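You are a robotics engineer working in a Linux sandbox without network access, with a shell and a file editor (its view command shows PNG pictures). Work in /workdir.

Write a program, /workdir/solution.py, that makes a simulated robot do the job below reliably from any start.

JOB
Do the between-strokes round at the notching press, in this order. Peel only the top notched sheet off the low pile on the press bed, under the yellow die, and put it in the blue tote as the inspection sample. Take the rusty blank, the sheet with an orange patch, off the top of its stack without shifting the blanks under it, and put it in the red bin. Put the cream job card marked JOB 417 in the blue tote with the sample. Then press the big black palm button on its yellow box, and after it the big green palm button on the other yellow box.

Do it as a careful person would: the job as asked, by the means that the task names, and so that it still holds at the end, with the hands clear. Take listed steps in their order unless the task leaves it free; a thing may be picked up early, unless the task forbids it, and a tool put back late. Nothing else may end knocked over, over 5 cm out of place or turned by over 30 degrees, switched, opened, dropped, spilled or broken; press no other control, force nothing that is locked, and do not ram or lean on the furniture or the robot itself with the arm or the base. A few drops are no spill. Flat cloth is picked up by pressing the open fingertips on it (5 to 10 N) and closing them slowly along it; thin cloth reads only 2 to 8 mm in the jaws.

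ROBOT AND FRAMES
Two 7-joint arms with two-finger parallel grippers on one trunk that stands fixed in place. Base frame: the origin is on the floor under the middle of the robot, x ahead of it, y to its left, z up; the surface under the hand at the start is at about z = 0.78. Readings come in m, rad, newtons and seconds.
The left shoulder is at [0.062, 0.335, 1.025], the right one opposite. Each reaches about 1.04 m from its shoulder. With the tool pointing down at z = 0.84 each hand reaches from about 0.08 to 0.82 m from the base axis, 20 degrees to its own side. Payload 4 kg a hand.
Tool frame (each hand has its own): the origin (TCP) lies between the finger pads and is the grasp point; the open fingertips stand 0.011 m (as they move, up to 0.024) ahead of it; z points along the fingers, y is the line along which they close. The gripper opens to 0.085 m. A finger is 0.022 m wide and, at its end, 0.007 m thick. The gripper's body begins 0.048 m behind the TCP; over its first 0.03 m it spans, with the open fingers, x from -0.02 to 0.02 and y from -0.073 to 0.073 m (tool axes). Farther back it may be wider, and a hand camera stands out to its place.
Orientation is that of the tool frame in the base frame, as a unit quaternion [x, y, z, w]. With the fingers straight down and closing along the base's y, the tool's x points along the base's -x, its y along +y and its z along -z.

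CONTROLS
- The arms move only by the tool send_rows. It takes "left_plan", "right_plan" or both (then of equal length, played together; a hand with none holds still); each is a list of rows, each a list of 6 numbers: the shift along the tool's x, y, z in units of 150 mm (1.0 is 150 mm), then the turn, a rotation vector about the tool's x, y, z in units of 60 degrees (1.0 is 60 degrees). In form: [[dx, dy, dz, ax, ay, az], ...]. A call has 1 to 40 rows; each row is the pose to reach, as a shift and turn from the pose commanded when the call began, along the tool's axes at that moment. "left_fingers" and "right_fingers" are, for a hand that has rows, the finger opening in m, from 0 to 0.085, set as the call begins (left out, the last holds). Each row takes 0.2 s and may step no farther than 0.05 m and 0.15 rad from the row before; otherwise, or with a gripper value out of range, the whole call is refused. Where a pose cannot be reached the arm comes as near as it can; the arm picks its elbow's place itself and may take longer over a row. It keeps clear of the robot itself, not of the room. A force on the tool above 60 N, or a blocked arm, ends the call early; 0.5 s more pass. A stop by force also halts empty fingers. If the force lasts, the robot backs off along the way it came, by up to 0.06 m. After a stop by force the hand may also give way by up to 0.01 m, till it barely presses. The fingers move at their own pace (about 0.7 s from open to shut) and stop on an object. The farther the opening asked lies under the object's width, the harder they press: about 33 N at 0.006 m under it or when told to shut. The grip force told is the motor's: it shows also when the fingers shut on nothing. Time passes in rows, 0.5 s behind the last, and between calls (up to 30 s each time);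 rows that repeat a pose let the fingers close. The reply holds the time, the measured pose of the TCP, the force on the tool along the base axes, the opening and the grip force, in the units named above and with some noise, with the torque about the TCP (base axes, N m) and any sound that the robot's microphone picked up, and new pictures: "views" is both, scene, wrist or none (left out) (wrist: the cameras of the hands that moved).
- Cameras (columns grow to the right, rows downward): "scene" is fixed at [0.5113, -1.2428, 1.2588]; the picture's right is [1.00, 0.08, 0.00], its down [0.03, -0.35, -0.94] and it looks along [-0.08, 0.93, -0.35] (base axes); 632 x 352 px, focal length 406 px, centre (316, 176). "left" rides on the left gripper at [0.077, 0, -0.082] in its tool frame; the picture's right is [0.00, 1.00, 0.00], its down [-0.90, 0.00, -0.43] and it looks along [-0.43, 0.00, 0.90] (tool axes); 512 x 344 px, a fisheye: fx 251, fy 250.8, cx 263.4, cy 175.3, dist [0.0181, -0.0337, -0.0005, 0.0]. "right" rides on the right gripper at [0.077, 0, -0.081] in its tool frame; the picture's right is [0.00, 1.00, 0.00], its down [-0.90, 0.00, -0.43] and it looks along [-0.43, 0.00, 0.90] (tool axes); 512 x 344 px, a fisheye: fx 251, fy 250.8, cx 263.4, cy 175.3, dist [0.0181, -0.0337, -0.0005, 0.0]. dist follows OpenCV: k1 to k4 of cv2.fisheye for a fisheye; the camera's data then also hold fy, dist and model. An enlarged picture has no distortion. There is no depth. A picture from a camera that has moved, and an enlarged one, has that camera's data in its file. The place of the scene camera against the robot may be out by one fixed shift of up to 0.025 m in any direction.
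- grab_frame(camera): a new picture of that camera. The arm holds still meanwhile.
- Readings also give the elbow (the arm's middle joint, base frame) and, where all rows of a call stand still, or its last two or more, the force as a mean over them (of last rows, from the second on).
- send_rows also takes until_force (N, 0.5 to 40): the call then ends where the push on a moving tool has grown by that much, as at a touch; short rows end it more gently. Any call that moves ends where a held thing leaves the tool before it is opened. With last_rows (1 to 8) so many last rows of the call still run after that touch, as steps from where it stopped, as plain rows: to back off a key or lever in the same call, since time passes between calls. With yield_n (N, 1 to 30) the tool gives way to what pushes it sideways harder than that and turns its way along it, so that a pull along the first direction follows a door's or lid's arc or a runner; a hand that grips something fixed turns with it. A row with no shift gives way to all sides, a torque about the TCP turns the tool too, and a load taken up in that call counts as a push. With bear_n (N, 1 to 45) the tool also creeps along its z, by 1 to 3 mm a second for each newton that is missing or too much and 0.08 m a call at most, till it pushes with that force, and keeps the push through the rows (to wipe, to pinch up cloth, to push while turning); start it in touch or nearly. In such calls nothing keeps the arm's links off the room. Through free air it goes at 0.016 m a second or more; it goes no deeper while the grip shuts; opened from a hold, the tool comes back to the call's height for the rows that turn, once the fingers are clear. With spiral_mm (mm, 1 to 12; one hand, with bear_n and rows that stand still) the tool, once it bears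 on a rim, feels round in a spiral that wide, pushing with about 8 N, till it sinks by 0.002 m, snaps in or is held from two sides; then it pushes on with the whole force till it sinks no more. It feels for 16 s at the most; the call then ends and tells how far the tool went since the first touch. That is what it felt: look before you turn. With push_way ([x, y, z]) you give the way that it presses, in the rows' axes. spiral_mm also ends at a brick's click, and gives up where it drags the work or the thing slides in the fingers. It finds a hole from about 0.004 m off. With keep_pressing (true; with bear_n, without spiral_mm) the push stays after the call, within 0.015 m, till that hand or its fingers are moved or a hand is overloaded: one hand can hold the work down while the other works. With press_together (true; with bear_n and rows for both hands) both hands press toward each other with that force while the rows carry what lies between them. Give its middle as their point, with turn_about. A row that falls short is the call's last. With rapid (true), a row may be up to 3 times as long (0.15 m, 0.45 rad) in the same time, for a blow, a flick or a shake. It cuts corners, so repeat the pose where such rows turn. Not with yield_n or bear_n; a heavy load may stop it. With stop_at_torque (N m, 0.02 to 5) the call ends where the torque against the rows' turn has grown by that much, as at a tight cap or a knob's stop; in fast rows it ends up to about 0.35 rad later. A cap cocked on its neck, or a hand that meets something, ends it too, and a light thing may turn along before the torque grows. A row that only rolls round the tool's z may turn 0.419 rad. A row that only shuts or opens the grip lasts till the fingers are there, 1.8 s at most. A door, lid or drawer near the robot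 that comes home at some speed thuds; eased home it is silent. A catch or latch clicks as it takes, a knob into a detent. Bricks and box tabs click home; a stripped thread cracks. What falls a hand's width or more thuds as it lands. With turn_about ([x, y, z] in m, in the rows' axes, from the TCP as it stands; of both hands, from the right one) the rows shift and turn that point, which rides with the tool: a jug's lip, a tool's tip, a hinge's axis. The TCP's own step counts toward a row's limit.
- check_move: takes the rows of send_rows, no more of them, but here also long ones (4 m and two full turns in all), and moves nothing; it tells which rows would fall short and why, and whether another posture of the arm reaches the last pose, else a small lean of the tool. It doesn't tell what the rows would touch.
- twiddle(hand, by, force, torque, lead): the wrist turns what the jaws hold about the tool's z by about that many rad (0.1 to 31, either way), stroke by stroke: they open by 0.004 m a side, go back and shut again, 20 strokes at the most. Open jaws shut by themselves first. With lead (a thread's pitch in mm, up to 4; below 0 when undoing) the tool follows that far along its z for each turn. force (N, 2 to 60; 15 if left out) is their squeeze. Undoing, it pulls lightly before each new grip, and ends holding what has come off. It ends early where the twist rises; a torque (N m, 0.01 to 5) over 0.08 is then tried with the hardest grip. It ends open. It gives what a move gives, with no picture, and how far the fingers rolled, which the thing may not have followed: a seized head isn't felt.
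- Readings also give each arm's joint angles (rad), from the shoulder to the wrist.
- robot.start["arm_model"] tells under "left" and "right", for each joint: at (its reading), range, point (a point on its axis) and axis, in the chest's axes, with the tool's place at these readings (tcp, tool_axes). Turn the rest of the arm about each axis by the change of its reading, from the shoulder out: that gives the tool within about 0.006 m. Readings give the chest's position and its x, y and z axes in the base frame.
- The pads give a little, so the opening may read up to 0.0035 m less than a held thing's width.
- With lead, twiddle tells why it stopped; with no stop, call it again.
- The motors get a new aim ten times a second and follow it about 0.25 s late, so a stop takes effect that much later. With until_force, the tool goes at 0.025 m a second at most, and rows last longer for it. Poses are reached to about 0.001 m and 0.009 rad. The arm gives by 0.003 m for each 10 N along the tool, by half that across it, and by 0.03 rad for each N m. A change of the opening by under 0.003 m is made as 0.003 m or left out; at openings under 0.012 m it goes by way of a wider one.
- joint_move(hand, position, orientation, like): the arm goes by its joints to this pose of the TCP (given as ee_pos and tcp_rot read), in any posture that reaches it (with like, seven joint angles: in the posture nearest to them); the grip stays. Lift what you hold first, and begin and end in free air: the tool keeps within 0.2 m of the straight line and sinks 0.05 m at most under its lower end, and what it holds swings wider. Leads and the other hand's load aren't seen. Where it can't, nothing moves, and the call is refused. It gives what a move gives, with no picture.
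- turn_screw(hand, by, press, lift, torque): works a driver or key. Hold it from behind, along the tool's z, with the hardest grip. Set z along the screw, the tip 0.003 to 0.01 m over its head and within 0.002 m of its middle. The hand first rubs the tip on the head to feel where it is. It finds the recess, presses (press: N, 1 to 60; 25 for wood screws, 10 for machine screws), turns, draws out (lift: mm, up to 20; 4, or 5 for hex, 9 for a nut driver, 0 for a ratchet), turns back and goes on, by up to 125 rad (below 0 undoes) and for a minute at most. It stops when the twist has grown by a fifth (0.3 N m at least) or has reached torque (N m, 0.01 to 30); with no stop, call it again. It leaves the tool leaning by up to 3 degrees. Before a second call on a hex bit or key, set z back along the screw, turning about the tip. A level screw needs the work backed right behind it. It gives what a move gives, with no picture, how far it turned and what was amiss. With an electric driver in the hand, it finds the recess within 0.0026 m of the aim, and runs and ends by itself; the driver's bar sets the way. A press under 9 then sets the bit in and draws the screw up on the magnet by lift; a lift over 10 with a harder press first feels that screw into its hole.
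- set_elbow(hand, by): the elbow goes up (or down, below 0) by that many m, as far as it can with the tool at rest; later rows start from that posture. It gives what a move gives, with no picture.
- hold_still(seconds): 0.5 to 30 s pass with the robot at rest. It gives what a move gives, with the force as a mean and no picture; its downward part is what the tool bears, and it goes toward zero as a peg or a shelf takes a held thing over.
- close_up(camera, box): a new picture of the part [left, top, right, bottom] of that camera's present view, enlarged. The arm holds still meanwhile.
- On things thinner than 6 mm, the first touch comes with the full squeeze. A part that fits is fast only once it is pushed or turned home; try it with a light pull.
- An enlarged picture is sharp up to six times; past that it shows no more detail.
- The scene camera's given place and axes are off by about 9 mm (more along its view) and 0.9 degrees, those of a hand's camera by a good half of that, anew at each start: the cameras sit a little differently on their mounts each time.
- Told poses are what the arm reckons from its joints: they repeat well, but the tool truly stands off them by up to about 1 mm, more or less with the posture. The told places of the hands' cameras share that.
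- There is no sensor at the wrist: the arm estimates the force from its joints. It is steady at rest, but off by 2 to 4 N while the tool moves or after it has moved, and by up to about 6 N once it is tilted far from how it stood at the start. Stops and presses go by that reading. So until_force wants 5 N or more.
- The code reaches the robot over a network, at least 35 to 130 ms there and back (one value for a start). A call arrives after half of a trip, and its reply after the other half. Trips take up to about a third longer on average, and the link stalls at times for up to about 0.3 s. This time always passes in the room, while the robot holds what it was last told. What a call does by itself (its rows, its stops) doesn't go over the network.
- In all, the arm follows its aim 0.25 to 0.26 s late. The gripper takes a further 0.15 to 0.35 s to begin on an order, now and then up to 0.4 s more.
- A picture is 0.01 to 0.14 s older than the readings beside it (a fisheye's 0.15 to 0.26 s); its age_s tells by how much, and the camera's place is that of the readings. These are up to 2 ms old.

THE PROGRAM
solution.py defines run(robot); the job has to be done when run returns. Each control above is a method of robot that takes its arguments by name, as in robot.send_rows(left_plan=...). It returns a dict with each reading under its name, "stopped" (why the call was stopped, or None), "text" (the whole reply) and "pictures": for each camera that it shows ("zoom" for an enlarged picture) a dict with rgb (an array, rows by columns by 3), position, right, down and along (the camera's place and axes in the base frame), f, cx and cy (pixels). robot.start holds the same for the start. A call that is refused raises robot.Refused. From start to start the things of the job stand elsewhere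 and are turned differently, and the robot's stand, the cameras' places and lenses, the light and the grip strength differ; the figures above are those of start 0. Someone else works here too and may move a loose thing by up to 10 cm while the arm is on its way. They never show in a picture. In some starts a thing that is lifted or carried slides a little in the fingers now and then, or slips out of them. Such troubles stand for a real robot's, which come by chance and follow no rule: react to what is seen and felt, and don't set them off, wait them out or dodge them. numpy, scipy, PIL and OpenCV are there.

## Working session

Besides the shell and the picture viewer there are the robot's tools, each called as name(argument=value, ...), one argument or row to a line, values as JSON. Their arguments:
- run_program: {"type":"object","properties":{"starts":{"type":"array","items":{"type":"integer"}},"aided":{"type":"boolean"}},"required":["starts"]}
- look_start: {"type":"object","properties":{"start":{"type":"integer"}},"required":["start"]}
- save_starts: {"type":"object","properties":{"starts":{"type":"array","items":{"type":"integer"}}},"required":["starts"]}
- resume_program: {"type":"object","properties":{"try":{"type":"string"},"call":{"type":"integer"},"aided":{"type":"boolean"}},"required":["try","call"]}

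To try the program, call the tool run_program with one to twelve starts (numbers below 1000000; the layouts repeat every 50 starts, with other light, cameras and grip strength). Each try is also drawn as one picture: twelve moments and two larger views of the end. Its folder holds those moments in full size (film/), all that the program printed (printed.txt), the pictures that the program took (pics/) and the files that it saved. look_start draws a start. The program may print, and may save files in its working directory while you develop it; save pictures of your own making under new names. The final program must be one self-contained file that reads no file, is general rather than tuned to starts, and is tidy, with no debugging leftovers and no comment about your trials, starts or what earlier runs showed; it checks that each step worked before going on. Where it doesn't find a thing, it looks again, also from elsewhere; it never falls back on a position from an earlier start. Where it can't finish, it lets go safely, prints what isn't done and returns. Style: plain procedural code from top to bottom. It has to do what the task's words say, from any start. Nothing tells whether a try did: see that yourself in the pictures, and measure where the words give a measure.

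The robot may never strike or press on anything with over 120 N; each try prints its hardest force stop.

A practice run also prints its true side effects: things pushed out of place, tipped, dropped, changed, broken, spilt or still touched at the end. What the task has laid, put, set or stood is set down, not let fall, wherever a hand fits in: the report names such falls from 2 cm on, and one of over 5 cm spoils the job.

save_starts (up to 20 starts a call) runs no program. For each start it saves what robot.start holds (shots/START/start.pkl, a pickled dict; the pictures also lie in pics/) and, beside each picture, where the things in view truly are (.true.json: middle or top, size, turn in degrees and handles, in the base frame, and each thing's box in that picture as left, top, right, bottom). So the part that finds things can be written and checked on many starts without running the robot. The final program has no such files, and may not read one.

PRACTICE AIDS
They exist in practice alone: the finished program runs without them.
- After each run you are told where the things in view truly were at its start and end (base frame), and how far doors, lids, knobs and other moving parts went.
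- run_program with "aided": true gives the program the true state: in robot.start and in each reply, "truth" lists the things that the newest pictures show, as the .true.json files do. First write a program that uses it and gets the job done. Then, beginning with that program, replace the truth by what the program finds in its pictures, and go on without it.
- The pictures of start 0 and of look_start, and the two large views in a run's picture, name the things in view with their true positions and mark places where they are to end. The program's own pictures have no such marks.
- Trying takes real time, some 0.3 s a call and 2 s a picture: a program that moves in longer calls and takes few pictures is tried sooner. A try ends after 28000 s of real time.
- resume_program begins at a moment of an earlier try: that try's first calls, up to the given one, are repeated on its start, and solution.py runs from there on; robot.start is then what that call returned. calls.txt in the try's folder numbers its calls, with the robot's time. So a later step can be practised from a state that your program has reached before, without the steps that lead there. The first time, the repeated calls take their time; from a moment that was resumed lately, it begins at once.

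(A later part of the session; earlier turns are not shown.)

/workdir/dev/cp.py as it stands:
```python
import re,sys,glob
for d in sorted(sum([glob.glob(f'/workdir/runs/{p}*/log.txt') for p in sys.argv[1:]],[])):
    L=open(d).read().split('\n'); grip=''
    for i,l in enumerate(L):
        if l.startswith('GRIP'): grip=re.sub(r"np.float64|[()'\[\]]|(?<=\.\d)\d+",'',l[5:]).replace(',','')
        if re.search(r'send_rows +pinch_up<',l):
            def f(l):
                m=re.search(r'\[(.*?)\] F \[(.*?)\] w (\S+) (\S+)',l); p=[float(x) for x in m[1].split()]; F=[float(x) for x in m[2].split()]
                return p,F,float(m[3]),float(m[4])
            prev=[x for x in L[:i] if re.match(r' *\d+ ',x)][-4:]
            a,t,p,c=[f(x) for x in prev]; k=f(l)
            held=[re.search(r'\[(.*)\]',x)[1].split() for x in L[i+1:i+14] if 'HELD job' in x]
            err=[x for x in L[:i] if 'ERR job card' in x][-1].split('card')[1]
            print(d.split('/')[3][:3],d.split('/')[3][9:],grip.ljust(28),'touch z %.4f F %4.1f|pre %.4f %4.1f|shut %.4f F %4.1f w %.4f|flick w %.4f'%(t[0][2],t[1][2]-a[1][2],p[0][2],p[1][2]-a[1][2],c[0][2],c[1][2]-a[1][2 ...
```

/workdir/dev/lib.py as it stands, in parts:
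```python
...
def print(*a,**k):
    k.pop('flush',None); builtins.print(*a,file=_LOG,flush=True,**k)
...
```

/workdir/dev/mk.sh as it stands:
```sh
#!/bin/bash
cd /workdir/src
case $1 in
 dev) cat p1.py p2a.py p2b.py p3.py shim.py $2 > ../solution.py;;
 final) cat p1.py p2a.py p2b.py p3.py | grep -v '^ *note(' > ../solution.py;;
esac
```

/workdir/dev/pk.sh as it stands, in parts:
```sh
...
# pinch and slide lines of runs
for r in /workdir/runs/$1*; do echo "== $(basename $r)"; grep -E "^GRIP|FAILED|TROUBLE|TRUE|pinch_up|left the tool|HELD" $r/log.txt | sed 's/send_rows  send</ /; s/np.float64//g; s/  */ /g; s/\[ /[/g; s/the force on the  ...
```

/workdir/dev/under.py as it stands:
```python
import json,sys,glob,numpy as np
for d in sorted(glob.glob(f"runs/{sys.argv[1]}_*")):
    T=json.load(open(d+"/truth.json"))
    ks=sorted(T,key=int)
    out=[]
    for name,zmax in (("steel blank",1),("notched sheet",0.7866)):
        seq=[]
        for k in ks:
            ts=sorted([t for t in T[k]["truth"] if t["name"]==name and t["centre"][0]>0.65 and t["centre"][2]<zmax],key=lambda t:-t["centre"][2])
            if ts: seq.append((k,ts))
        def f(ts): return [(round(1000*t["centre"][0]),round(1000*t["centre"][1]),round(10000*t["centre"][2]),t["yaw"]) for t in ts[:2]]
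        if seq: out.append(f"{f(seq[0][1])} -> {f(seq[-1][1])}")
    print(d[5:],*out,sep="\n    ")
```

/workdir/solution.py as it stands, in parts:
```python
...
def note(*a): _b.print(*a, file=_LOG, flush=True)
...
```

```bash
cd /workdir; for s in 313 316 317 318 319 333 341; do echo "== $s"; grep -E "TRUE (notched|rusty|job)|TROUBLE|FAILED|FETCH|IN BOX|REFUSED|left the" runs/067_start$s/log.txt | sed 's/np.float64//g; s/  */ /g' | cut -c1-140; done; python dev/under.py 067; python dev/cp.py 067 | cut -c1-190
```

```text
== 313
 TRUE notched sheet [0.824, -0.164, 0.787] -76.0 tilt 0
 TRUE notched sheet [0.829, -0.162, 0.787] -77.0 tilt 0
 TRUE notched sheet [0.842, -0.152, 0.787] -76.0 tilt 0
 TRUE notched sheet [0.827, -0.164, 0.787] -76.0 tilt 0
 TRUE notched sheet [0.41, -0.639, 1.119] 151.0 tilt 80
 TRUE notched sheet [0.384, -0.611, 1.12] 180.0 tilt 90
 TRUE notched sheet [0.496, -0.221, 1.125] -180.0 tilt 90
 TRUE notched sheet [0.458, -0.52, 1.122] 180.0 tilt 90
 TRUE notched sheet [0.415, -0.626, 0.784] 152.0 tilt 0
IN BOX 0.9061261261261262
 TRUE rusty blank [0.71, 0.283, 0.88] -90.0 tilt 0
 TRUE rusty blank [0.714, 0.283, 0.88] -90.0 tilt 0
 TRUE rusty blank [0.415, 0.165, 1.128] -61.0 tilt 80
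 TRUE rusty blank [0.323, 0.157, 1.121] 0.0 tilt 90
 TRUE rusty blank [0.408, 0.153, 0.784] -61.0 tilt 0
IN BOX 1.0030630630630633
 TRUE job card [0.35, -0.239, 0.811] -90.0 tilt 0
 TRUE job card [0.482, -0.641, 1.118] 147.0 tilt 80
 TRUE job card [0.48, -0.641, 0.786] 151.0 tilt 0
IN BOX card 109 349
== 316
 TRUE notched sheet [0.774, -0.164, 0.787] -77.0 tilt 0
 TRUE notched sheet [0.272, -0.245, 1.121] 92.0 tilt 80
 TRUE notched sheet [0.285, -0.245, 0.784] 91.0 tilt 0
IN BOX 0.9430630630630632
 TRUE rusty blank [0.662, 0.285, 0.88] -90.0 tilt 0
 TRUE rusty blank [0.355, 0.315, 1.129] -100.0 tilt 80
 TRUE rusty blank [0.333, 0.318, 0.784] -99.0 tilt 0
IN BOX 1.007927927927928
 TRUE job card [0.314, 0.0, 0.811] -90.0 tilt 0
 TRUE job card [0.318, 0.0, 0.811] -90.0 tilt 0
 TRUE job card [0.268, -0.263, 1.141] -88.0 tilt 80
 TRUE job card [0.256, -0.265, 0.786] -88.0 tilt 0
IN BOX card 98 90
 TRUE notched sheet [0.816, -0.15, 0.786] -79.0 tilt 0
== 317
 TRUE notched sheet [0.774, -0.114, 0.787] -77.0 tilt 0
 TRUE notched sheet [0.779, -0.112, 0.787] -77.0 tilt 0
 TRUE notched sheet [0.775, -0.114, 0.787] -77.0 tilt 0
 REFUSED joint_move it found no way there; nothing moved
 REFUSED joint_move it found no way there; nothing moved
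 REFUSED joint_move it found no way there; nothing moved
 REFUSED joint_move it found no way there; nothing moved
 REFUSED joint_move it found no way there; nothing moved
 TRUE notched sheet [0.394, -0.455, 1.123] -133.0 tilt 80
 TRUE notched sheet [0.384, -0.442, 0.784] -133.0 tilt 0
IN BOX 0.9250450450450451
 TRUE rusty blank [0.66, 0.334, 0.88] -89.0 tilt 0
 TRUE rusty blank [0.664, 0.334, 0.88] -90.0 tilt 0
 TRUE rusty blank [0.344, 0.278, 1.127] -145.0 tilt 80
 TRUE rusty blank [0.334, 0.295, 0.784] -144.0 tilt 0
IN BOX 1.0994594594594596
 TRUE job card [0.316, -0.078, 0.811] -90.0 tilt 0
 TRUE job card [0.401, -0.395, 1.143] 137.0 tilt 80
 TRUE job card [0.404, -0.389, 0.786] 132.0 tilt 0
IN BOX card 43 581
 TRUE notched sheet [0.817, -0.101, 0.786] -78.0 tilt 0
== 318
 TRUE notched sheet [0.784, -0.211, 0.787] -79.0 tilt 0
 TRUE notched sheet [0.776, -0.213, 0.787] -79.0 tilt 0
 TRUE notched sheet [0.377, -0.528, 1.114] -75.0 tilt 80
 TRUE notched sheet [0.362, -0.529, 0.784] -74.0 tilt 0
IN BOX 0.9585585585585586
 TRUE rusty blank [0.672, 0.234, 0.88] -91.0 tilt 0
 TRUE rusty blank [0.664, 0.234, 0.88] -91.0 tilt 0
 TRUE rusty blank [0.288, -0.034, 1.125] -92.0 tilt 80
 TRUE rusty blank [0.274, -0.035, 0.784] -92.0 tilt 0
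IN BOX 1.163963963963964
 TRUE job card [0.315, -0.232, 0.811] -90.0 tilt 0
 TRUE job card [0.318, -0.231, 0.811] -90.0 tilt 0
 TRUE job card [0.377, -0.525, 1.14] 106.0 tilt 80
 TRUE job card [0.386, -0.523, 0.786] 105.0 tilt 0
IN BOX card 120 868
 TRUE notched sheet [0.816, -0.2, 0.786] -78.0 tilt 0
== 319
 TRUE notched sheet [0.778, -0.112, 0.787] -77.0 tilt 0
 REFUSED joint_move it found no way there; nothing moved
 REFUSED joint_move it found no way there; nothing moved
 REFUSED joint_move it found no way there; nothing moved
 REFUSED joint_move it found no way there; nothing moved
 REFUSED joint_move it found no way there; nothing moved
 TRUE notched sheet [0.364, -0.47, 1.124] -171.0 tilt 80
 TRUE notched sheet [0.358, -0.459, 0.784] -171.0 tilt 0
IN BOX 0.9554954954954955
 TRUE rusty blank [0.664, 0.335, 0.88] -89.0 tilt 0
 TRUE rusty blank [0.316, 0.011, 1.127] -92.0 tilt 80
 TRUE rusty blank [0.304, 0.009, 0.784] -92.0 tilt 0
IN BOX 1.0587387387387388
 TRUE job card [0.314, -0.208, 0.811] -90.0 tilt 0
 TRUE job card [0.35, -0.406, 1.143] -171.0 tilt 80
 TRUE job card [0.349, -0.397, 0.786] -172.0 tilt 1
IN BOX card 43 904
 TRUE notched sheet [0.817, -0.1, 0.786] -78.0 tilt 0
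== 333
 TRUE notched sheet [0.784, -0.11, 0.787] -77.0 tilt 0
 TRUE notched sheet [0.777, -0.112, 0.787] -76.0 tilt 0
 REFUSED joint_move it found no way there; nothing moved
 REFUSED joint_move it found no way there; nothing moved
 REFUSED joint_move it found no way there; nothing moved
 REFUSED joint_move it found no way there; nothing moved
 REFUSED joint_move it found no way there; nothing moved
 TRUE notched sheet [0.31, -0.266, 1.116] 89.0 tilt 80
 TRUE notched sheet [0.32, -0.267, 0.784] 89.0 tilt 0
IN BOX 0.9845045045045047
 TRUE rusty blank [0.669, 0.334, 0.88] -89.0 tilt 0
 TRUE rusty blank [0.664, 0.334, 0.88] -89.0 tilt 0
 TRUE rusty blank [0.322, 0.38, 1.128] -32.0 tilt 80
 TRUE rusty blank [0.313, 0.365, 0.784] -31.0 tilt 0
IN BOX 0.9580180180180181
 TRUE job card [0.283, 0.061, 0.811] -90.0 tilt 0
 TRUE job card [0.306, -0.268, 1.138] 90.0 tilt 80
 TRUE job card [0.295, -0.269, 0.786] 90.0 tilt 0
IN BOX card 95 413
 TRUE notched sheet [0.815, -0.099, 0.786] -79.0 tilt 0
== 341
 TRUE notched sheet [0.787, -0.11, 0.787] -75.0 tilt 0
 TRUE notched sheet [0.779, -0.112, 0.787] -76.0 tilt 0
 TRUE notched sheet [0.776, -0.112, 0.787] -75.0 tilt 0
 REFUSED joint_move it found no way there; nothing moved
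 REFUSED joint_move it found no way there; nothing moved
 TRUE notched sheet [0.497, -0.169, 1.12] 180.0 tilt 80
 TRUE notched sheet [0.38, -0.139, 1.129] 180.0 tilt 90
 TRUE notched sheet [0.492, -0.156, 0.784] 178.0 tilt 0
IN BOX 0.23369369369369372
 TRUE rusty blank [0.673, 0.335, 0.88] -90.0 tilt 0
 TRUE rusty blank [0.665, 0.334, 0.88] -90.0 tilt 0
 REFUSED joint_move it found no way there; nothing moved
 REFUSED joint_move it found no way there; nothing moved
 REFUSED joint_move it found no way there; nothing moved
 TRUE rusty blank [0.349, 0.454, 1.108] 180.0 tilt 80
 TRUE rusty blank [0.344, 0.468, 0.784] 179.0 tilt 0
IN BOX 1.0243243243243245
 TRUE job card [0.315, 0.055, 0.811] -90.0 tilt 0
 TRUE job card [0.464, -0.103, 1.138] 179.0 tilt 80
 TRUE job card [0.462, -0.093, 0.786] 180.0 tilt 1
IN BOX card 89 463
 TRUE notched sheet [0.818, -0.1, 0.786] -78.0 tilt 0
067_start310
    [(702, 284, 8790, -91.0), (702, 285, 8760, -91.0)] -> [(702, 284, 8790, -91.0), (702, 284, 8790, -91.0)]
    [(813, -149, 7840, -80.0), (810, -148, 7830, -81.0)] -> [(818, -150, 7860, -79.0), (814, -149, 7840, -80.0)]
067_start311
    [(702, 234, 8790, -91.0), (702, 234, 8790, -91.0)] -> [(701, 233, 8790, -91.0), (701, 233, 8790, -91.0)]
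    [(813, -199, 7840, -80.0), (810, -198, 7830, -81.0)] -> [(816, -201, 7860, -78.0), (814, -198, 7850, -81.0)]
067_start312
    [(702, 285, 8760, -91.0), (701, 285, 8750, -92.0)] -> [(701, 284, 8790, -91.0), (701, 284, 8790, -91.0)]
    [(813, -149, 7840, -80.0), (810, -148, 7830, -81.0)] -> [(817, -150, 7860, -78.0), (815, -147, 7850, -81.0)]
067_start313
    [(752, 284, 8790, -91.0), (753, 284, 8770, -91.0)] -> [(752, 283, 8790, -91.0), (752, 283, 8790, -91.0)]
    [(867, -150, 7860, -79.0), (865, -147, 7850, -81.0)] -> [(869, -145, 7840, -76.0), (865, -144, 7830, -77.0)]
067_start314
    [(702, 234, 8790, -91.0), (702, 234, 8790, -91.0)] -> [(700, 235, 8790, -91.0), (700, 234, 8790, -91.0)]
    [(817, -200, 7860, -79.0), (815, -197, 7850, -81.0)] -> [(816, -201, 7860, -78.0), (814, -198, 7850, -81.0)]
067_start315
    [(702, 334, 8790, -91.0), (702, 334, 8790, -91.0)] -> [(701, 334, 8790, -91.0), (700, 334, 8790, -92.0)]
    [(815, -97, 7850, -81.0), (813, -99, 7840, -80.0)] -> [(816, -100, 7860, -79.0), (814, -97, 7850, -81.0)]
067_start316
    [(702, 284, 8790, -91.0), (702, 284, 8790, -91.0)] -> [(701, 283, 8790, -91.0), (701, 283, 8790, -91.0)]
    [(815, -147, 7850, -81.0), (813, -149, 7840, -80.0)] -> [(816, -150, 7860, -79.0), (814, -147, 7850, -81.0)]
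067_start317
    [(702, 334, 8790, -91.0), (702, 334, 8790, -91.0)] -> [(702, 334, 8790, -91.0), (701, 334, 8790, -91.0)]
    [(817, -100, 7860, -78.0), (815, -97, 7850, -81.0)] -> [(817, -101, 7860, -78.0), (813, -100, 7840, -80.0)]
067_start318
    [(702, 234, 8790, -91.0), (702, 234, 8790, -91.0)] -> [(701, 234, 8790, -91.0), (701, 234, 8790, -91.0)]
    [(815, -197, 7850, -81.0), (813, -199, 7840, -80.0)] -> [(816, -200, 7860, -78.0), (814, -197, 7850, -81.0)]
067_start319
    [(702, 334, 8790, -91.0), (702, 334, 8790, -91.0)] -> [(701, 334, 8790, -91.0), (700, 334, 8790, -91.0)]
    [(817, -100, 7860, -78.0), (815, -97, 7850, -81.0)] -> [(817, -100, 7860, -78.0), (815, -97, 7850, -81.0)]
067_start333
    [(702, 334, 8790, -91.0), (702, 334, 8790, -91.0)] -> [(700, 335, 8790, -91.0), (700, 335, 8790, -92.0)]
    [(815, -97, 7850, -81.0), (813, -99, 7840, -80.0)] -> [(815, -99, 7860, -79.0), (814, -97, 7850, -81.0)]
067_start341
    [(702, 334, 8790, -91.0), (702, 334, 8790, -91.0)] -> [(702, 334, 8790, -91.0), (702, 334, 8790, -91.0)]
    [(815, -97, 7850, -81.0), (813, -99, 7840, -80.0)] -> [(818, -100, 7860, -78.0), (815, -97, 7850, -81.0)]
067 310 right 269.7 46 1 0 0.0 2.6   touch z 0.8173 F  0.7|pre 0.8170  4.1|shut 0.8210 F 14.1 w 0.0195|flick w 0.0023      ['0.067', '0.053']  [-0.9 1. ] -0.3
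067 311 right 180.2 46 1 0 0.0 7.1   touch z 0.8183 F  2.5|pre 0.8179  7.1|shut 0.8217 F 15.5 w 0.0180|flick w 0.0025      ['0.041', '0.027']  [ 1.6 -0.9] -0.8
067 312 right 179.5 46 -1 0 0.0 3.0  touch z 0.8170 F  2.4|pre 0.8167  5.3|shut 0.8207 F 15.3 w 0.0183|flick w 0.0023      ['0.041', '0.025']  [1.6 0.1] -0.5
067 313 right 90.2 46 -1 0 0.0 2.6   touch z 0.8178 F  2.0|pre 0.8175  4.6|shut 0.8211 F 12.4 w 0.0192|flick w 0.0024      ['0.066', '0.053']  [2.5 0. ] 0.3
067 314 right 180.3 46 -1 0 0.0 4.0  touch z 0.8175 F  2.0|pre 0.8174  5.8|shut 0.8213 F 13.4 w 0.0185|flick w 0.0025      ['0.042', '0.027']  [1.4 1.7] -0.7
067 315 right 269.9 46 1 0 0.0 3.3   touch z 0.8178 F  0.9|pre 0.8176  4.4|shut 0.8216 F 14.2 w 0.0180|flick w 0.0024      ['0.068', '0.052']  [-1.8 0.8] -0.1
067 316 left 180.2 46 1 20 0.0 3.9   touch z 0.8189 F -1.1|pre 0.8187  2.5|shut 0.8236 F 14.4 w 0.0180|flick w 0.0024      ['0.041', '0.029']  [ 0.5 -0.2] 0.2
067 317 right 180.6 46 -1 0 0.0 3.4  touch z 0.8176 F  1.8|pre 0.8174  4.4|shut 0.8216 F 14.0 w 0.0176|flick w 0.0025      ['0.042', '0.027']  [2.3 0.1] 0.6
067 318 right 179.9 46 -1 0 0.0 3.5  touch z 0.8178 F  0.8|pre 0.8174  3.3|shut 0.8217 F 15.7 w 0.0184|flick w 0.0024      ['0.042', '0.027']  [ 1.4 -0. ] -0.1
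067 319 right 180.1 46 -1 0 0.0 3.5  touch z 0.8171 F  1.3|pre 0.8168  3.9|shut 0.8213 F 15.9 w 0.0172|flick w 0.0024      ['0.042', '0.027']  [ 2.6 -0.5] 0.1
067 333 right -0.2 50 1 0 0.0 4.1    touch z 0.8180 F  1.9|pre 0.8177  4.8|shut 0.8227 F 13.9 w 0.0209|flick w 0.0023      ['0.04', '0.027']  [ 0.3 -1.1] 0.2
067 341 right 180.6 46 -1 0 0.0 4.0  touch z 0.8172 F  1.8|pre 0.8172  3.4|shut 0.8235 F 15.5 w 0.0164|flick w 0.0025      ['0.041', '0.027']  [ 1. -0.7] -0.3
```

```bash
cd /workdir; grep -n "" runs/067_start313/log.txt | sed 's/send_rows *call<//; s/send<//; s/np.float64//g; s/  */ /g; s/grab_frame call<look</PIC /; s/joint_move call<joints_to</J /' | awk '/GRIP/{on=1} on' | grep -v HELD | head -105 | cut -c1-150
```

```text
51:GRIP ['right', 10, 40, 1, 0, 0.0] 3.2794726212362235
52: 49 131.5 r joint_move joints_to<travel<approach [ 0.55 -0.1632 1.1302] F [-1.3 -1.4 -0.3] w 0.0156 0.0 [ 0.5 0.2 0.2 1.4 -0.1 1.1 -0.1] 
53: 51 132.6 r grab_frame look<approach<transfer [ 0.5501 -0.1637 1.1303] F [-1.2 -1.4 -0.3] w 0.0156 0.0 
54:QUALITY red bin 0.6270862185799098
55: ERR red bin [-0.5 4.3] 0.4
56: 52 135.5 r send_rows move<approach [ 0.7335 -0.1639 0.8955] F [0.1 0. 0.4] w 0.0848 0.0 
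57: 53 136.5 r send_rows move<approach [ 0.735 -0.1632 0.8974] F [-0.5 -0.2 -1. ] w 0.0848 0.1 
58: 55 137.6 r grab_frame look<approach<transfer [ 0.7349 -0.1632 0.8973] F [-0.5 -0.2 -1. ] w 0.0848 0.2 
59:QUALITY notched sheet 0.62909436
60: ERR notched sheet [3.7 4.6] -5.0
61:EDGES [-0.0015 3.5027 1.6895 0.347 ]
62: ERR notched sheet [5.6 0.1] 0.0
63: 56 140.7 r send_rows move<slide_to [ 0.8737 -0.1527 0.812 ] F [-1.1 0.2 -1.2] w 0.0848 0.1 
64: 57 142.9 r send_rows lower<touch [ 0.8744 -0.1529 0.8039] F [ 0.3 -1.4 0.4] w 0.0848 1.0 the force on the tool change
65: 58 144.1 r send_rows slide_to<draw_out [ 0.8747 -0.1531 0.8035] F [-0.5 -1. 5.3] w 0.0856 1.4 
66: 59 147.7 r send_rows slide_to<draw_out [ 0.831 -0.1628 0.803 ] F [ 1.5 -0.1 7.3] w 0.0856 2.0 
67: 60 148.8 r send_rows slide_to<draw_out [ 0.8271 -0.1643 0.8193] F [-1. 0.5 -2. ] w 0.0848 0.1 
68: 61 150.4 r send_rows move<draw_out [ 0.7428 -0.1827 0.8979] F [-0.5 -0.8 0. ] w 0.0848 0.1 
69: ERR notched sheet [19.9 4. ] -1.0
70: 63 151.6 r grab_frame look<draw_out<transfer [ 0.7428 -0.1826 0.8975] F [-1. -1.1 -0.6] w 0.0848 0.1 
71: TRUE notched sheet [0.824, -0.164, 0.787] -76.0 tilt 0
72:EDGES [5.8958 0.3638 3.8791 0.7641]
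73: ERR notched sheet [ 1.9 -0.3] 0.0
74: 64 153.9 r send_rows move<slide_to [ 0.8254 -0.1657 0.8124] F [-1.2 0.4 -0.3] w 0.0848 0.1 
75: 65 156.3 r send_rows lower<touch [ 0.8254 -0.164 0.8039] F [-0.2 -0.3 0.8] w 0.0848 0.4 the force on the tool change
76: 66 157.6 r send_rows slide_to<draw_out [ 0.8262 -0.1639 0.8035] F [-2.5 0. 5.9] w 0.0852 2.0 
77: 67 159.2 r send_rows slide_to<draw_out [ 0.8336 -0.1619 0.8031] F [-2.3 -1.9 5.9] w 0.0856 2.5 
78: 68 160.4 r send_rows slide_to<draw_out [ 0.8329 -0.1619 0.8204] F [-0.5 -0.3 -0.7] w 0.0848 0.0 
79: 69 162.0 r send_rows move<draw_out [ 0.7421 -0.1843 0.8977] F [ 0. 0.9 -1.1] w 0.0848 0.0 
80: ERR notched sheet [ 0.3 -1.4] 0.2
81: 71 163.1 r grab_frame look<draw_out<transfer [ 0.7423 -0.1842 0.8972] F [ 0. 0.7 -1. ] w 0.0848 0.1 
82: TRUE notched sheet [0.829, -0.162, 0.787] -77.0 tilt 0
83:EDGES [5.8051 0.3595 3.2069 0.9182]
84: ERR notched sheet [ 3. -1.2] 0.2
85: 72 169.3 r send_rows move<pinch_up [ 0.7547 -0.181 0.8214] F [-0.5 -1. -1.3] w 0.036 0.2 
86: 73 171.1 r send_rows move<pinch_up [ 0.7866 -0.1745 0.7933] F [-2.2 0.7 -0.5] w 0.036 0.0 
87: 74 173.0 r send_rows lower<touch [ 0.7875 -0.1734 0.7882] F [-1. -0.2 1.3] w 0.0364 1.1 the force on the tool change
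88: 75 174.2 r send_rows pinch_up<transfer [ 0.7875 -0.1739 0.7866] F [-1.8 0.4 8. ] w 0.0372 4.0 
89: 76 176.0 r send_rows pinch_up<transfer [ 0.7912 -0.1734 0.796 ] F [-2. 1.3 11.5] w 0.0244 36.0 
90: 77 180.0 r send_rows pinch_up<transfer [ 0.8099 -0.1741 0.8594] F [-4.3 -5. 0.1] w 0.006 37.9 
91: 78 183.2 r send_rows pinch_up<transfer [ 0.794 -0.1682 0.8241] F [-4.4 -1. 15.4] w 0.0112 38.4 
92: 79 185.2 r send_rows pinch_up<transfer [ 0.7889 -0.168 0.8066] F [-1. -0.6 -1.2] w 0.0352 0.0 
93: 80 187.9 r send_rows pinch_up<transfer [ 0.7544 -0.1813 0.9114] F [ 0.5 -0.8 -1.8] w 0.0352 0.2 
94: 81 191.4 r send_rows move<rise [ 0.5495 -0.1812 1.1288] F [-0.1 0.5 -0.5] w 0.0352 0.0 
95: 82 196.3 r joint_move joints_to<travel<find_again [ 0.5502 -0.1835 1.1304] F [-0.8 0.3 -1.3] w 0.0352 0.0 [ 0.2 0.2 -0.1 1.4 0. 1.1 -0.1] 
96: 83 198.9 r send_rows move<find_again [ 0.7426 -0.1828 0.8967] F [-1.2 0.3 -1.2] w 0.0852 0.0 
97: 85 200.0 r grab_frame look<find_again<transfer [ 0.7422 -0.1827 0.8973] F [-0.8 0.4 -1.3] w 0.0852 0.0 
98: TRUE notched sheet [0.842, -0.152, 0.787] -76.0 tilt 0
99: ERR notched sheet [ 3.4 -7.7] -0.8
100:EDGES [5.8235 0.6116 2.8497 0.7975]
101: ERR notched sheet [ 2.3 -1. ] 0.2
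102: 86 202.5 r send_rows move<slide_to [ 0.8435 -0.1533 0.8111] F [-0.4 -1.1 -0.8] w 0.0852 0.1 
103: 87 204.7 r send_rows lower<touch [ 0.8445 -0.1531 0.8038] F [-1.1 -1.2 -0.2] w 0.0852 0.5 the force on the tool change
104: 88 205.9 r send_rows slide_to<draw_out [ 0.8454 -0.1529 0.8034] F [-2.8 0.1 5.3] w 0.0856 0.6 
105: 89 207.9 r send_rows slide_to<draw_out [ 0.8309 -0.1636 0.8033] F [0.1 2. 7.2] w 0.0852 0.3 
106: 90 209.1 r send_rows slide_to<draw_out [ 0.8283 -0.1643 0.8184] F [-0.4 -0.8 -0.9] w 0.0852 0.1 
107: 91 210.7 r send_rows move<draw_out [ 0.7429 -0.1845 0.899 ] F [ 0.3 -1.1 -0.7] w 0.0852 0.1 
108: 92 211.7 r send_rows move<draw_out [ 0.7417 -0.1832 0.8966] F [-0.4 -0.4 -0.5] w 0.0852 0.0 
109: ERR notched sheet [7.8 4. ] -0.8
110: 94 212.8 r grab_frame look<draw_out<transfer [ 0.7419 -0.1833 0.8968] F [-0.4 -0.4 -0.5] w 0.0852 0.1 
111: TRUE notched sheet [0.827, -0.164, 0.787] -76.0 tilt 0
112:EDGES [5.8822 0.2079 3.4176 0.8939]
113: ERR notched sheet [ 2.2 -0.2] -0.8
114: 95 219.2 r send_rows move<pinch_up [ 0.7516 -0.1824 0.8207] F [-1.2 -0.3 -0.9] w 0.036 0.1 
115: 96 221.0 r send_rows move<pinch_up [ 0.7838 -0.1751 0.7937] F [-1. 1. -1.6] w 0.036 0.0 
116: 97 223.0 r send_rows lower<touch [ 0.7844 -0.1746 0.788 ] F [ 0.1 -0.3 0.4] w 0.036 0.6 the force on the tool change
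117: 98 224.7 r send_rows pinch_up<transfer [ 0.7849 -0.175 0.7859] F [-1.2 0.1 8.5] w 0.0368 3.5 
118: 99 226.3 r send_rows pinch_up<transfer [ 0.7866 -0.1752 0.7931] F [-3.5 -0.1 10.1] w 0.0228 39.2 
119:100 230.3 r send_rows pinch_up<transfer [ 0.8081 -0.1692 0.8591] F [-2.6 -0.5 -0.2] w 0.0008 31.6 
121:101 234.9 r send_rows move<rise [ 0.4498 -0.172 1.1295] F [-0.4 -0.6 -1.4] w 0.0008 31.7 
123:102 235.9 r send_rows move<rise [ 0.4497 -0.1747 1.13 ] F [ 0.3 -0.1 -1.8] w 0.0008 31.7 
125:PUT 1 62 True [2.06, 2.26, 3.39, 3.57, 3.59, 3.77, 4.58, 4.74]
126:103 240.4 r joint_move joints_to<travel<hover [ 0.4125 -0.6301 1.1705] F [-1.1 -0.1 -1.6] w 0.0008 31.0 [-0.5 0.4 0.1 1. 0.1 1.7 0.2] 
128:105 241.5 r grab_frame look<hover<carry [ 0.4128 -0.6298 1.1701] F [-1.2 -0.1 -1.7] w 0.0008 31.2 
130: TRUE notched sheet [0.41, -0.639, 1.119] 151.0 tilt 80
131:106 244.4 r joint_move joints_to<look_from<search [ 0.3727 -0.6115 1.17 ] F [ 0.1 -0.5 -1.6] w 0.0008 31.5 [-0.8 0.2 -0. 1.3 -0.1 1.6 0.8] 
133:108 245.6 r grab_frame look<look_from<search [ 0.3729 -0.6114 1.1698] F [ 0. -0.4 -1.6] w 0.0008 31.9 
135: TRUE notched sheet [0.384, -0.611, 1.12] 180.0 tilt 90
136:109 250.2 r joint_move joints_to<look_from<search [ 0.47 -0.2197 1.1699] F [-0.2 -0.8 -2.3] w 0.0008 31.1 [ 0.3 -0.1 -0. 1.6 0.2 1.1 -0.4] 
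138:111 251.3 r grab_frame look<look_from<search [ 0.4701 -0.22 1.1697] F [-0.2 -0.9 -2.4] w 0.0008 31.2 
140: TRUE notched sheet [0.496, -0.221, 1.125] -180.0 tilt 90
141:112 255.4 r joint_move joints_to<look_from<search [ 0.4402 -0.5203 1.1695] F [-1.1 0.8 -1.6] w 0.0008 31.4 [-0.5 0.1 0.1 1.4 -0.2 1.4 0.6] 
143:114 256.6 r grab_frame look<look_from<search [ 0.4403 -0.5198 1.1696] F [-1.1 0.7 -1.5] w 0.0008 31.5 
145: TRUE notched sheet [0.458, -0.52, 1.122] 180.0 tilt 90
146:QUALITY blue tote 0.607899073330699
147: ERR blue tote [4. 0.5] -0.2
148:115 259.1 r joint_move joints_to<travel<hover [ 0.4123 -0.6284 1.1698] F [ 0.3 -0.1 -0.1] w 0.0008 31.6 [-0.5 0.3 0.2 1.1 0.1 1.7 0.2] 
150:116 261.7 r send_rows move<set_down [ 0.4108 -0.6294 0.917 ] F [-2.3 -1.5 -0.5] w 0.0008 31.1 
152:117 266.5 r send_rows lower<set_down [ 0.411 -0.6307 0.882 ] F [-1. -0.9 1.4] w 0.0008 30.9 the force on the tool change
154:118 268.3 r send_rows set_down<carry [ 0.4111 -0.6307 0.8819] F [-0.9 -0.6 1.1] w 0.016 0.3 
155:119 271.3 r send_rows move<set_down [ 0.4222 -0.6099 1.0247] F [ 0. -0.4 -1. ] w 0.016 0.0 
156:120 273.1 r send_rows move<set_down [ 0.412 -0.6282 1.1697] F [-1.1 -0.5 0.4] w 0.016 0.1 
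157:122 274.2 r grab_frame look<seen_in<transfer [ 0.4122 -0.628 1.1694] F [-1.2 -0.4 0.4] w 0.016 0.2 
158: TRUE notched sheet [0.415, -0.626, 0.784] 152.0 tilt 0
159:IN BOX 0.9061261261261262
160:GRIP ['left', 0, 37, -1, 0, -0.037] 3.631819087775698
161:123 279.1 r joint_move joints_to<travel<use_only [ 0.2497 -0.6601 1.1803] F [-0.9 -0.5 -1. ] w 0.016 0.0 [-0.7 0. 0.4 1.4 -0. 1.5 0. ] 
162:124 281.9 l joint_move joints_to<travel<approach [0.5502 0.2825 1.1299] F [ 0.5 1.2 -0.1] w 0.016 0.1 [-0.4 0.2 -0.7 1.5 0.2 1.1 -0.2] 
163:126 283.1 l grab_frame look<approach<transfer [0.5503 0.2828 1.1301] F [ 0. 1. -0.1] w 0.016 0.1 
164:127 285.2 l send_rows move<approach [0.6165 0.2829 0.9899] F [ 0.5 0.9 -2.8] w 0.0852 0.0 
165:129 286.3 l grab_frame look<approach<transfer [0.6165 0.2831 0.9902] F [ 0.6 1.1 -2.8] w 0.0852 0.0 
166:EDGES [2.1983 5.9794 5.9121 5.7357]
167: ERR rusty blank [ 2.1 -1. ] 0.0
168:130 289.0 l send_rows move<slide_to [0.7543 0.2825 0.9064] F [-0.9 2. -2.2] w 0.0852 0.1 
169:131 291.4 l send_rows lower<touch [0.754 0.2833 0.8955] F [-1.9 -0.4 -1.8] w 0.0852 0.0 the force on the tool change
```

View /workdir/runs/067_start341/film.png

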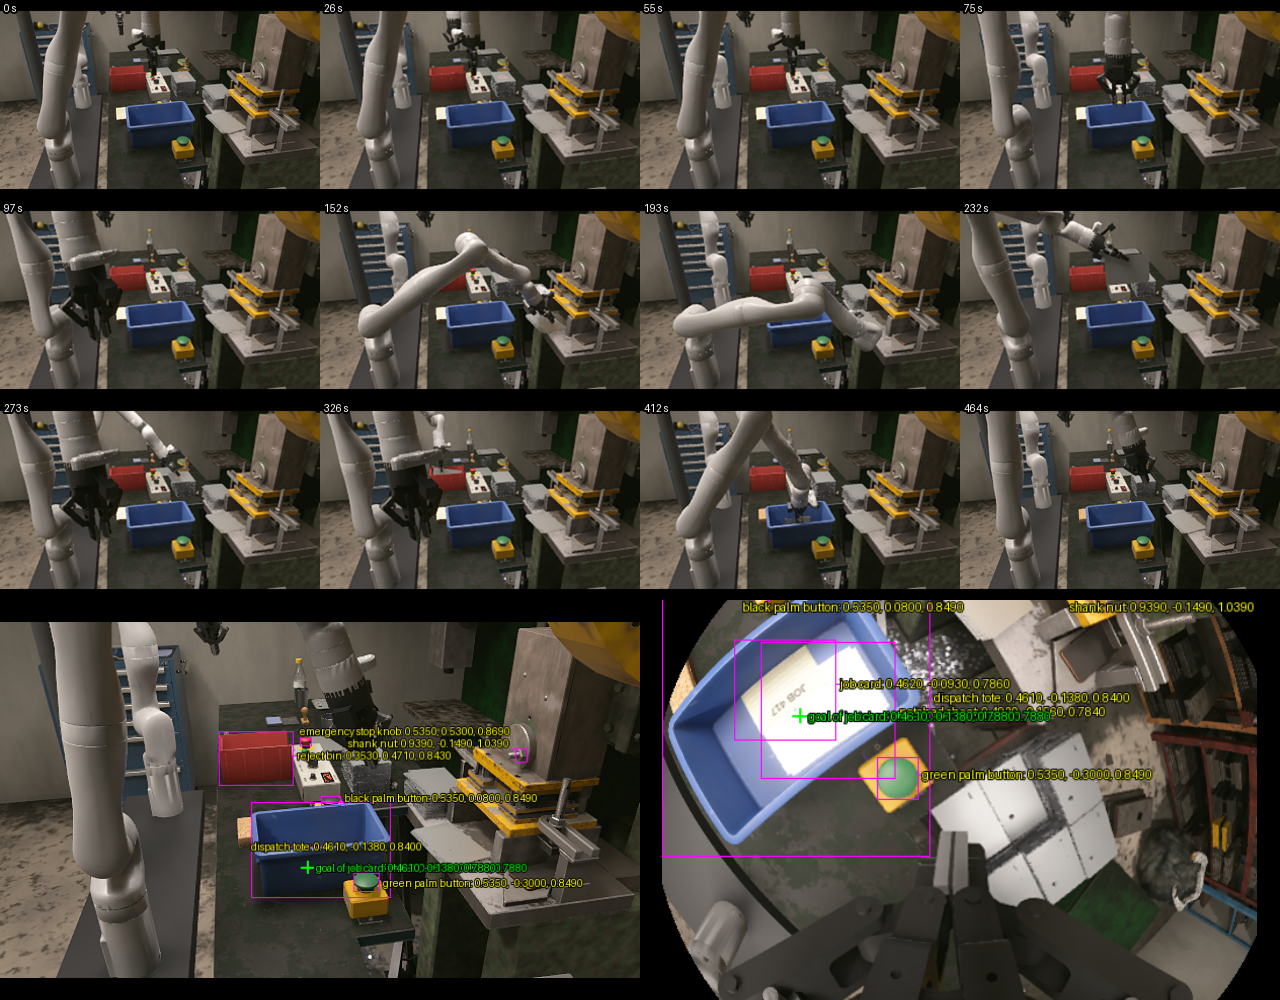

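```bash
cd /workdir; cp -r src backup/src_068; dev/mk.sh final; wc -l solution.py; awk 'length>120' solution.py; grep -c "_sys\|note(\|truth\|open(" solution.py; python -m pyflakes solution.py 2>/dev/null; python - <<'E'
import ast,re
s=open('/workdir/solution.py').read(); t=ast.parse(s)
names=[n.name for n in t.body if isinstance(n,ast.FunctionDef)]+[x.id for n in t.body if isinstance(n,ast.Assign) for tg in n.targets for x in ast.walk(tg) if isinstance(x,ast.Name)]
print([n for n in names if len(re.findall(r'\b'+n+r'\b',s))<2])
import solution
E
grep -n "#" solution.py | grep -v "# ----" | cut -c1-140; cp solution.py backup/final_068.py
```

```text
1345 solution.py
0
[]
21:BENCH_EDGE = 0.081  # the far one, along x from the black palm button
24:# The flat things. top: the height where it lies. edges: the headings to come from.
25:# standoff, lean, spread: the hand's distance from the edge, pitch and opening as it looks and slides.
26:# spot, press, slide, lag: where and how hard the fingertips bear, how far they draw it, and how far it lags.
27:# leeway: how far it may then lie to one side.
28:# depth, pitches, preload: reach of the pads over the edge, their slopes, their first push.
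29:# hold: their reach as it is carried.
30:# thickest: the most that one alone reads in the jaws. least: the poorest fit that counts as found.
41:# The boxes: outer size at the top and at the foot, corner radius, and inner mouth and floor.
51:# Fixed furniture to keep off, as x and y spans from the black palm button and a z span.
53:    ((-0.05, 0.05), (0.14, 0.50), (BENCH, 0.84)),    # control box
54:    ((-0.032, -0.008), (0.163, 0.187), (0.84, 0.857)),  # reset button
55:    ((-0.023, 0.013), (0.252, 0.288), (0.84, 0.871)),  # mode selector
56:    ((-0.03, 0.0), (0.32, 0.40), (0.84, 0.857)),     # stop and start buttons
57:    ((-0.025, 0.025), (0.425, 0.475), (0.84, 0.885)),  # emergency stop
58:    ((-0.15, -0.06), (-0.91, -0.81), (BENCH, 0.88)),  # mains isolator
59:    ((0.331, 0.8), (-0.45, 0.05), (0.877, 1.7)),     # die and ram
60:    ((0.22, 0.8), (-0.7, -0.35), (1.2, 2.0)),        # flywheel
61:    ((-0.05, 0.09), (0.8, 0.96), (BENCH, 1.05)),     # bottle
63:# The robot's own arm columns and mast, in the base frame.
67:# Where a hand looks over the bench from: x, y to its own side, z, heading and pitch.
72:state = {}   # the robot, its last reply and the hand cameras' mounts
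73:places = {}  # name -> (position, heading of the long side) as last seen
289:    if empty and "left the tool" in (stopped or ""):  # what had slipped still leant on the fingers
664:    # The lower sheets fan out towards the robot, so the top one lies at the far end of the pile's outline.
754:        # An edge no farther out than those of the pile belongs to another sheet.
1023:    # The upper fingertip holds the flat down, or the closing jaws would squirt it away.
1030:        # Tilted slowly, the card would push its light block along.
```

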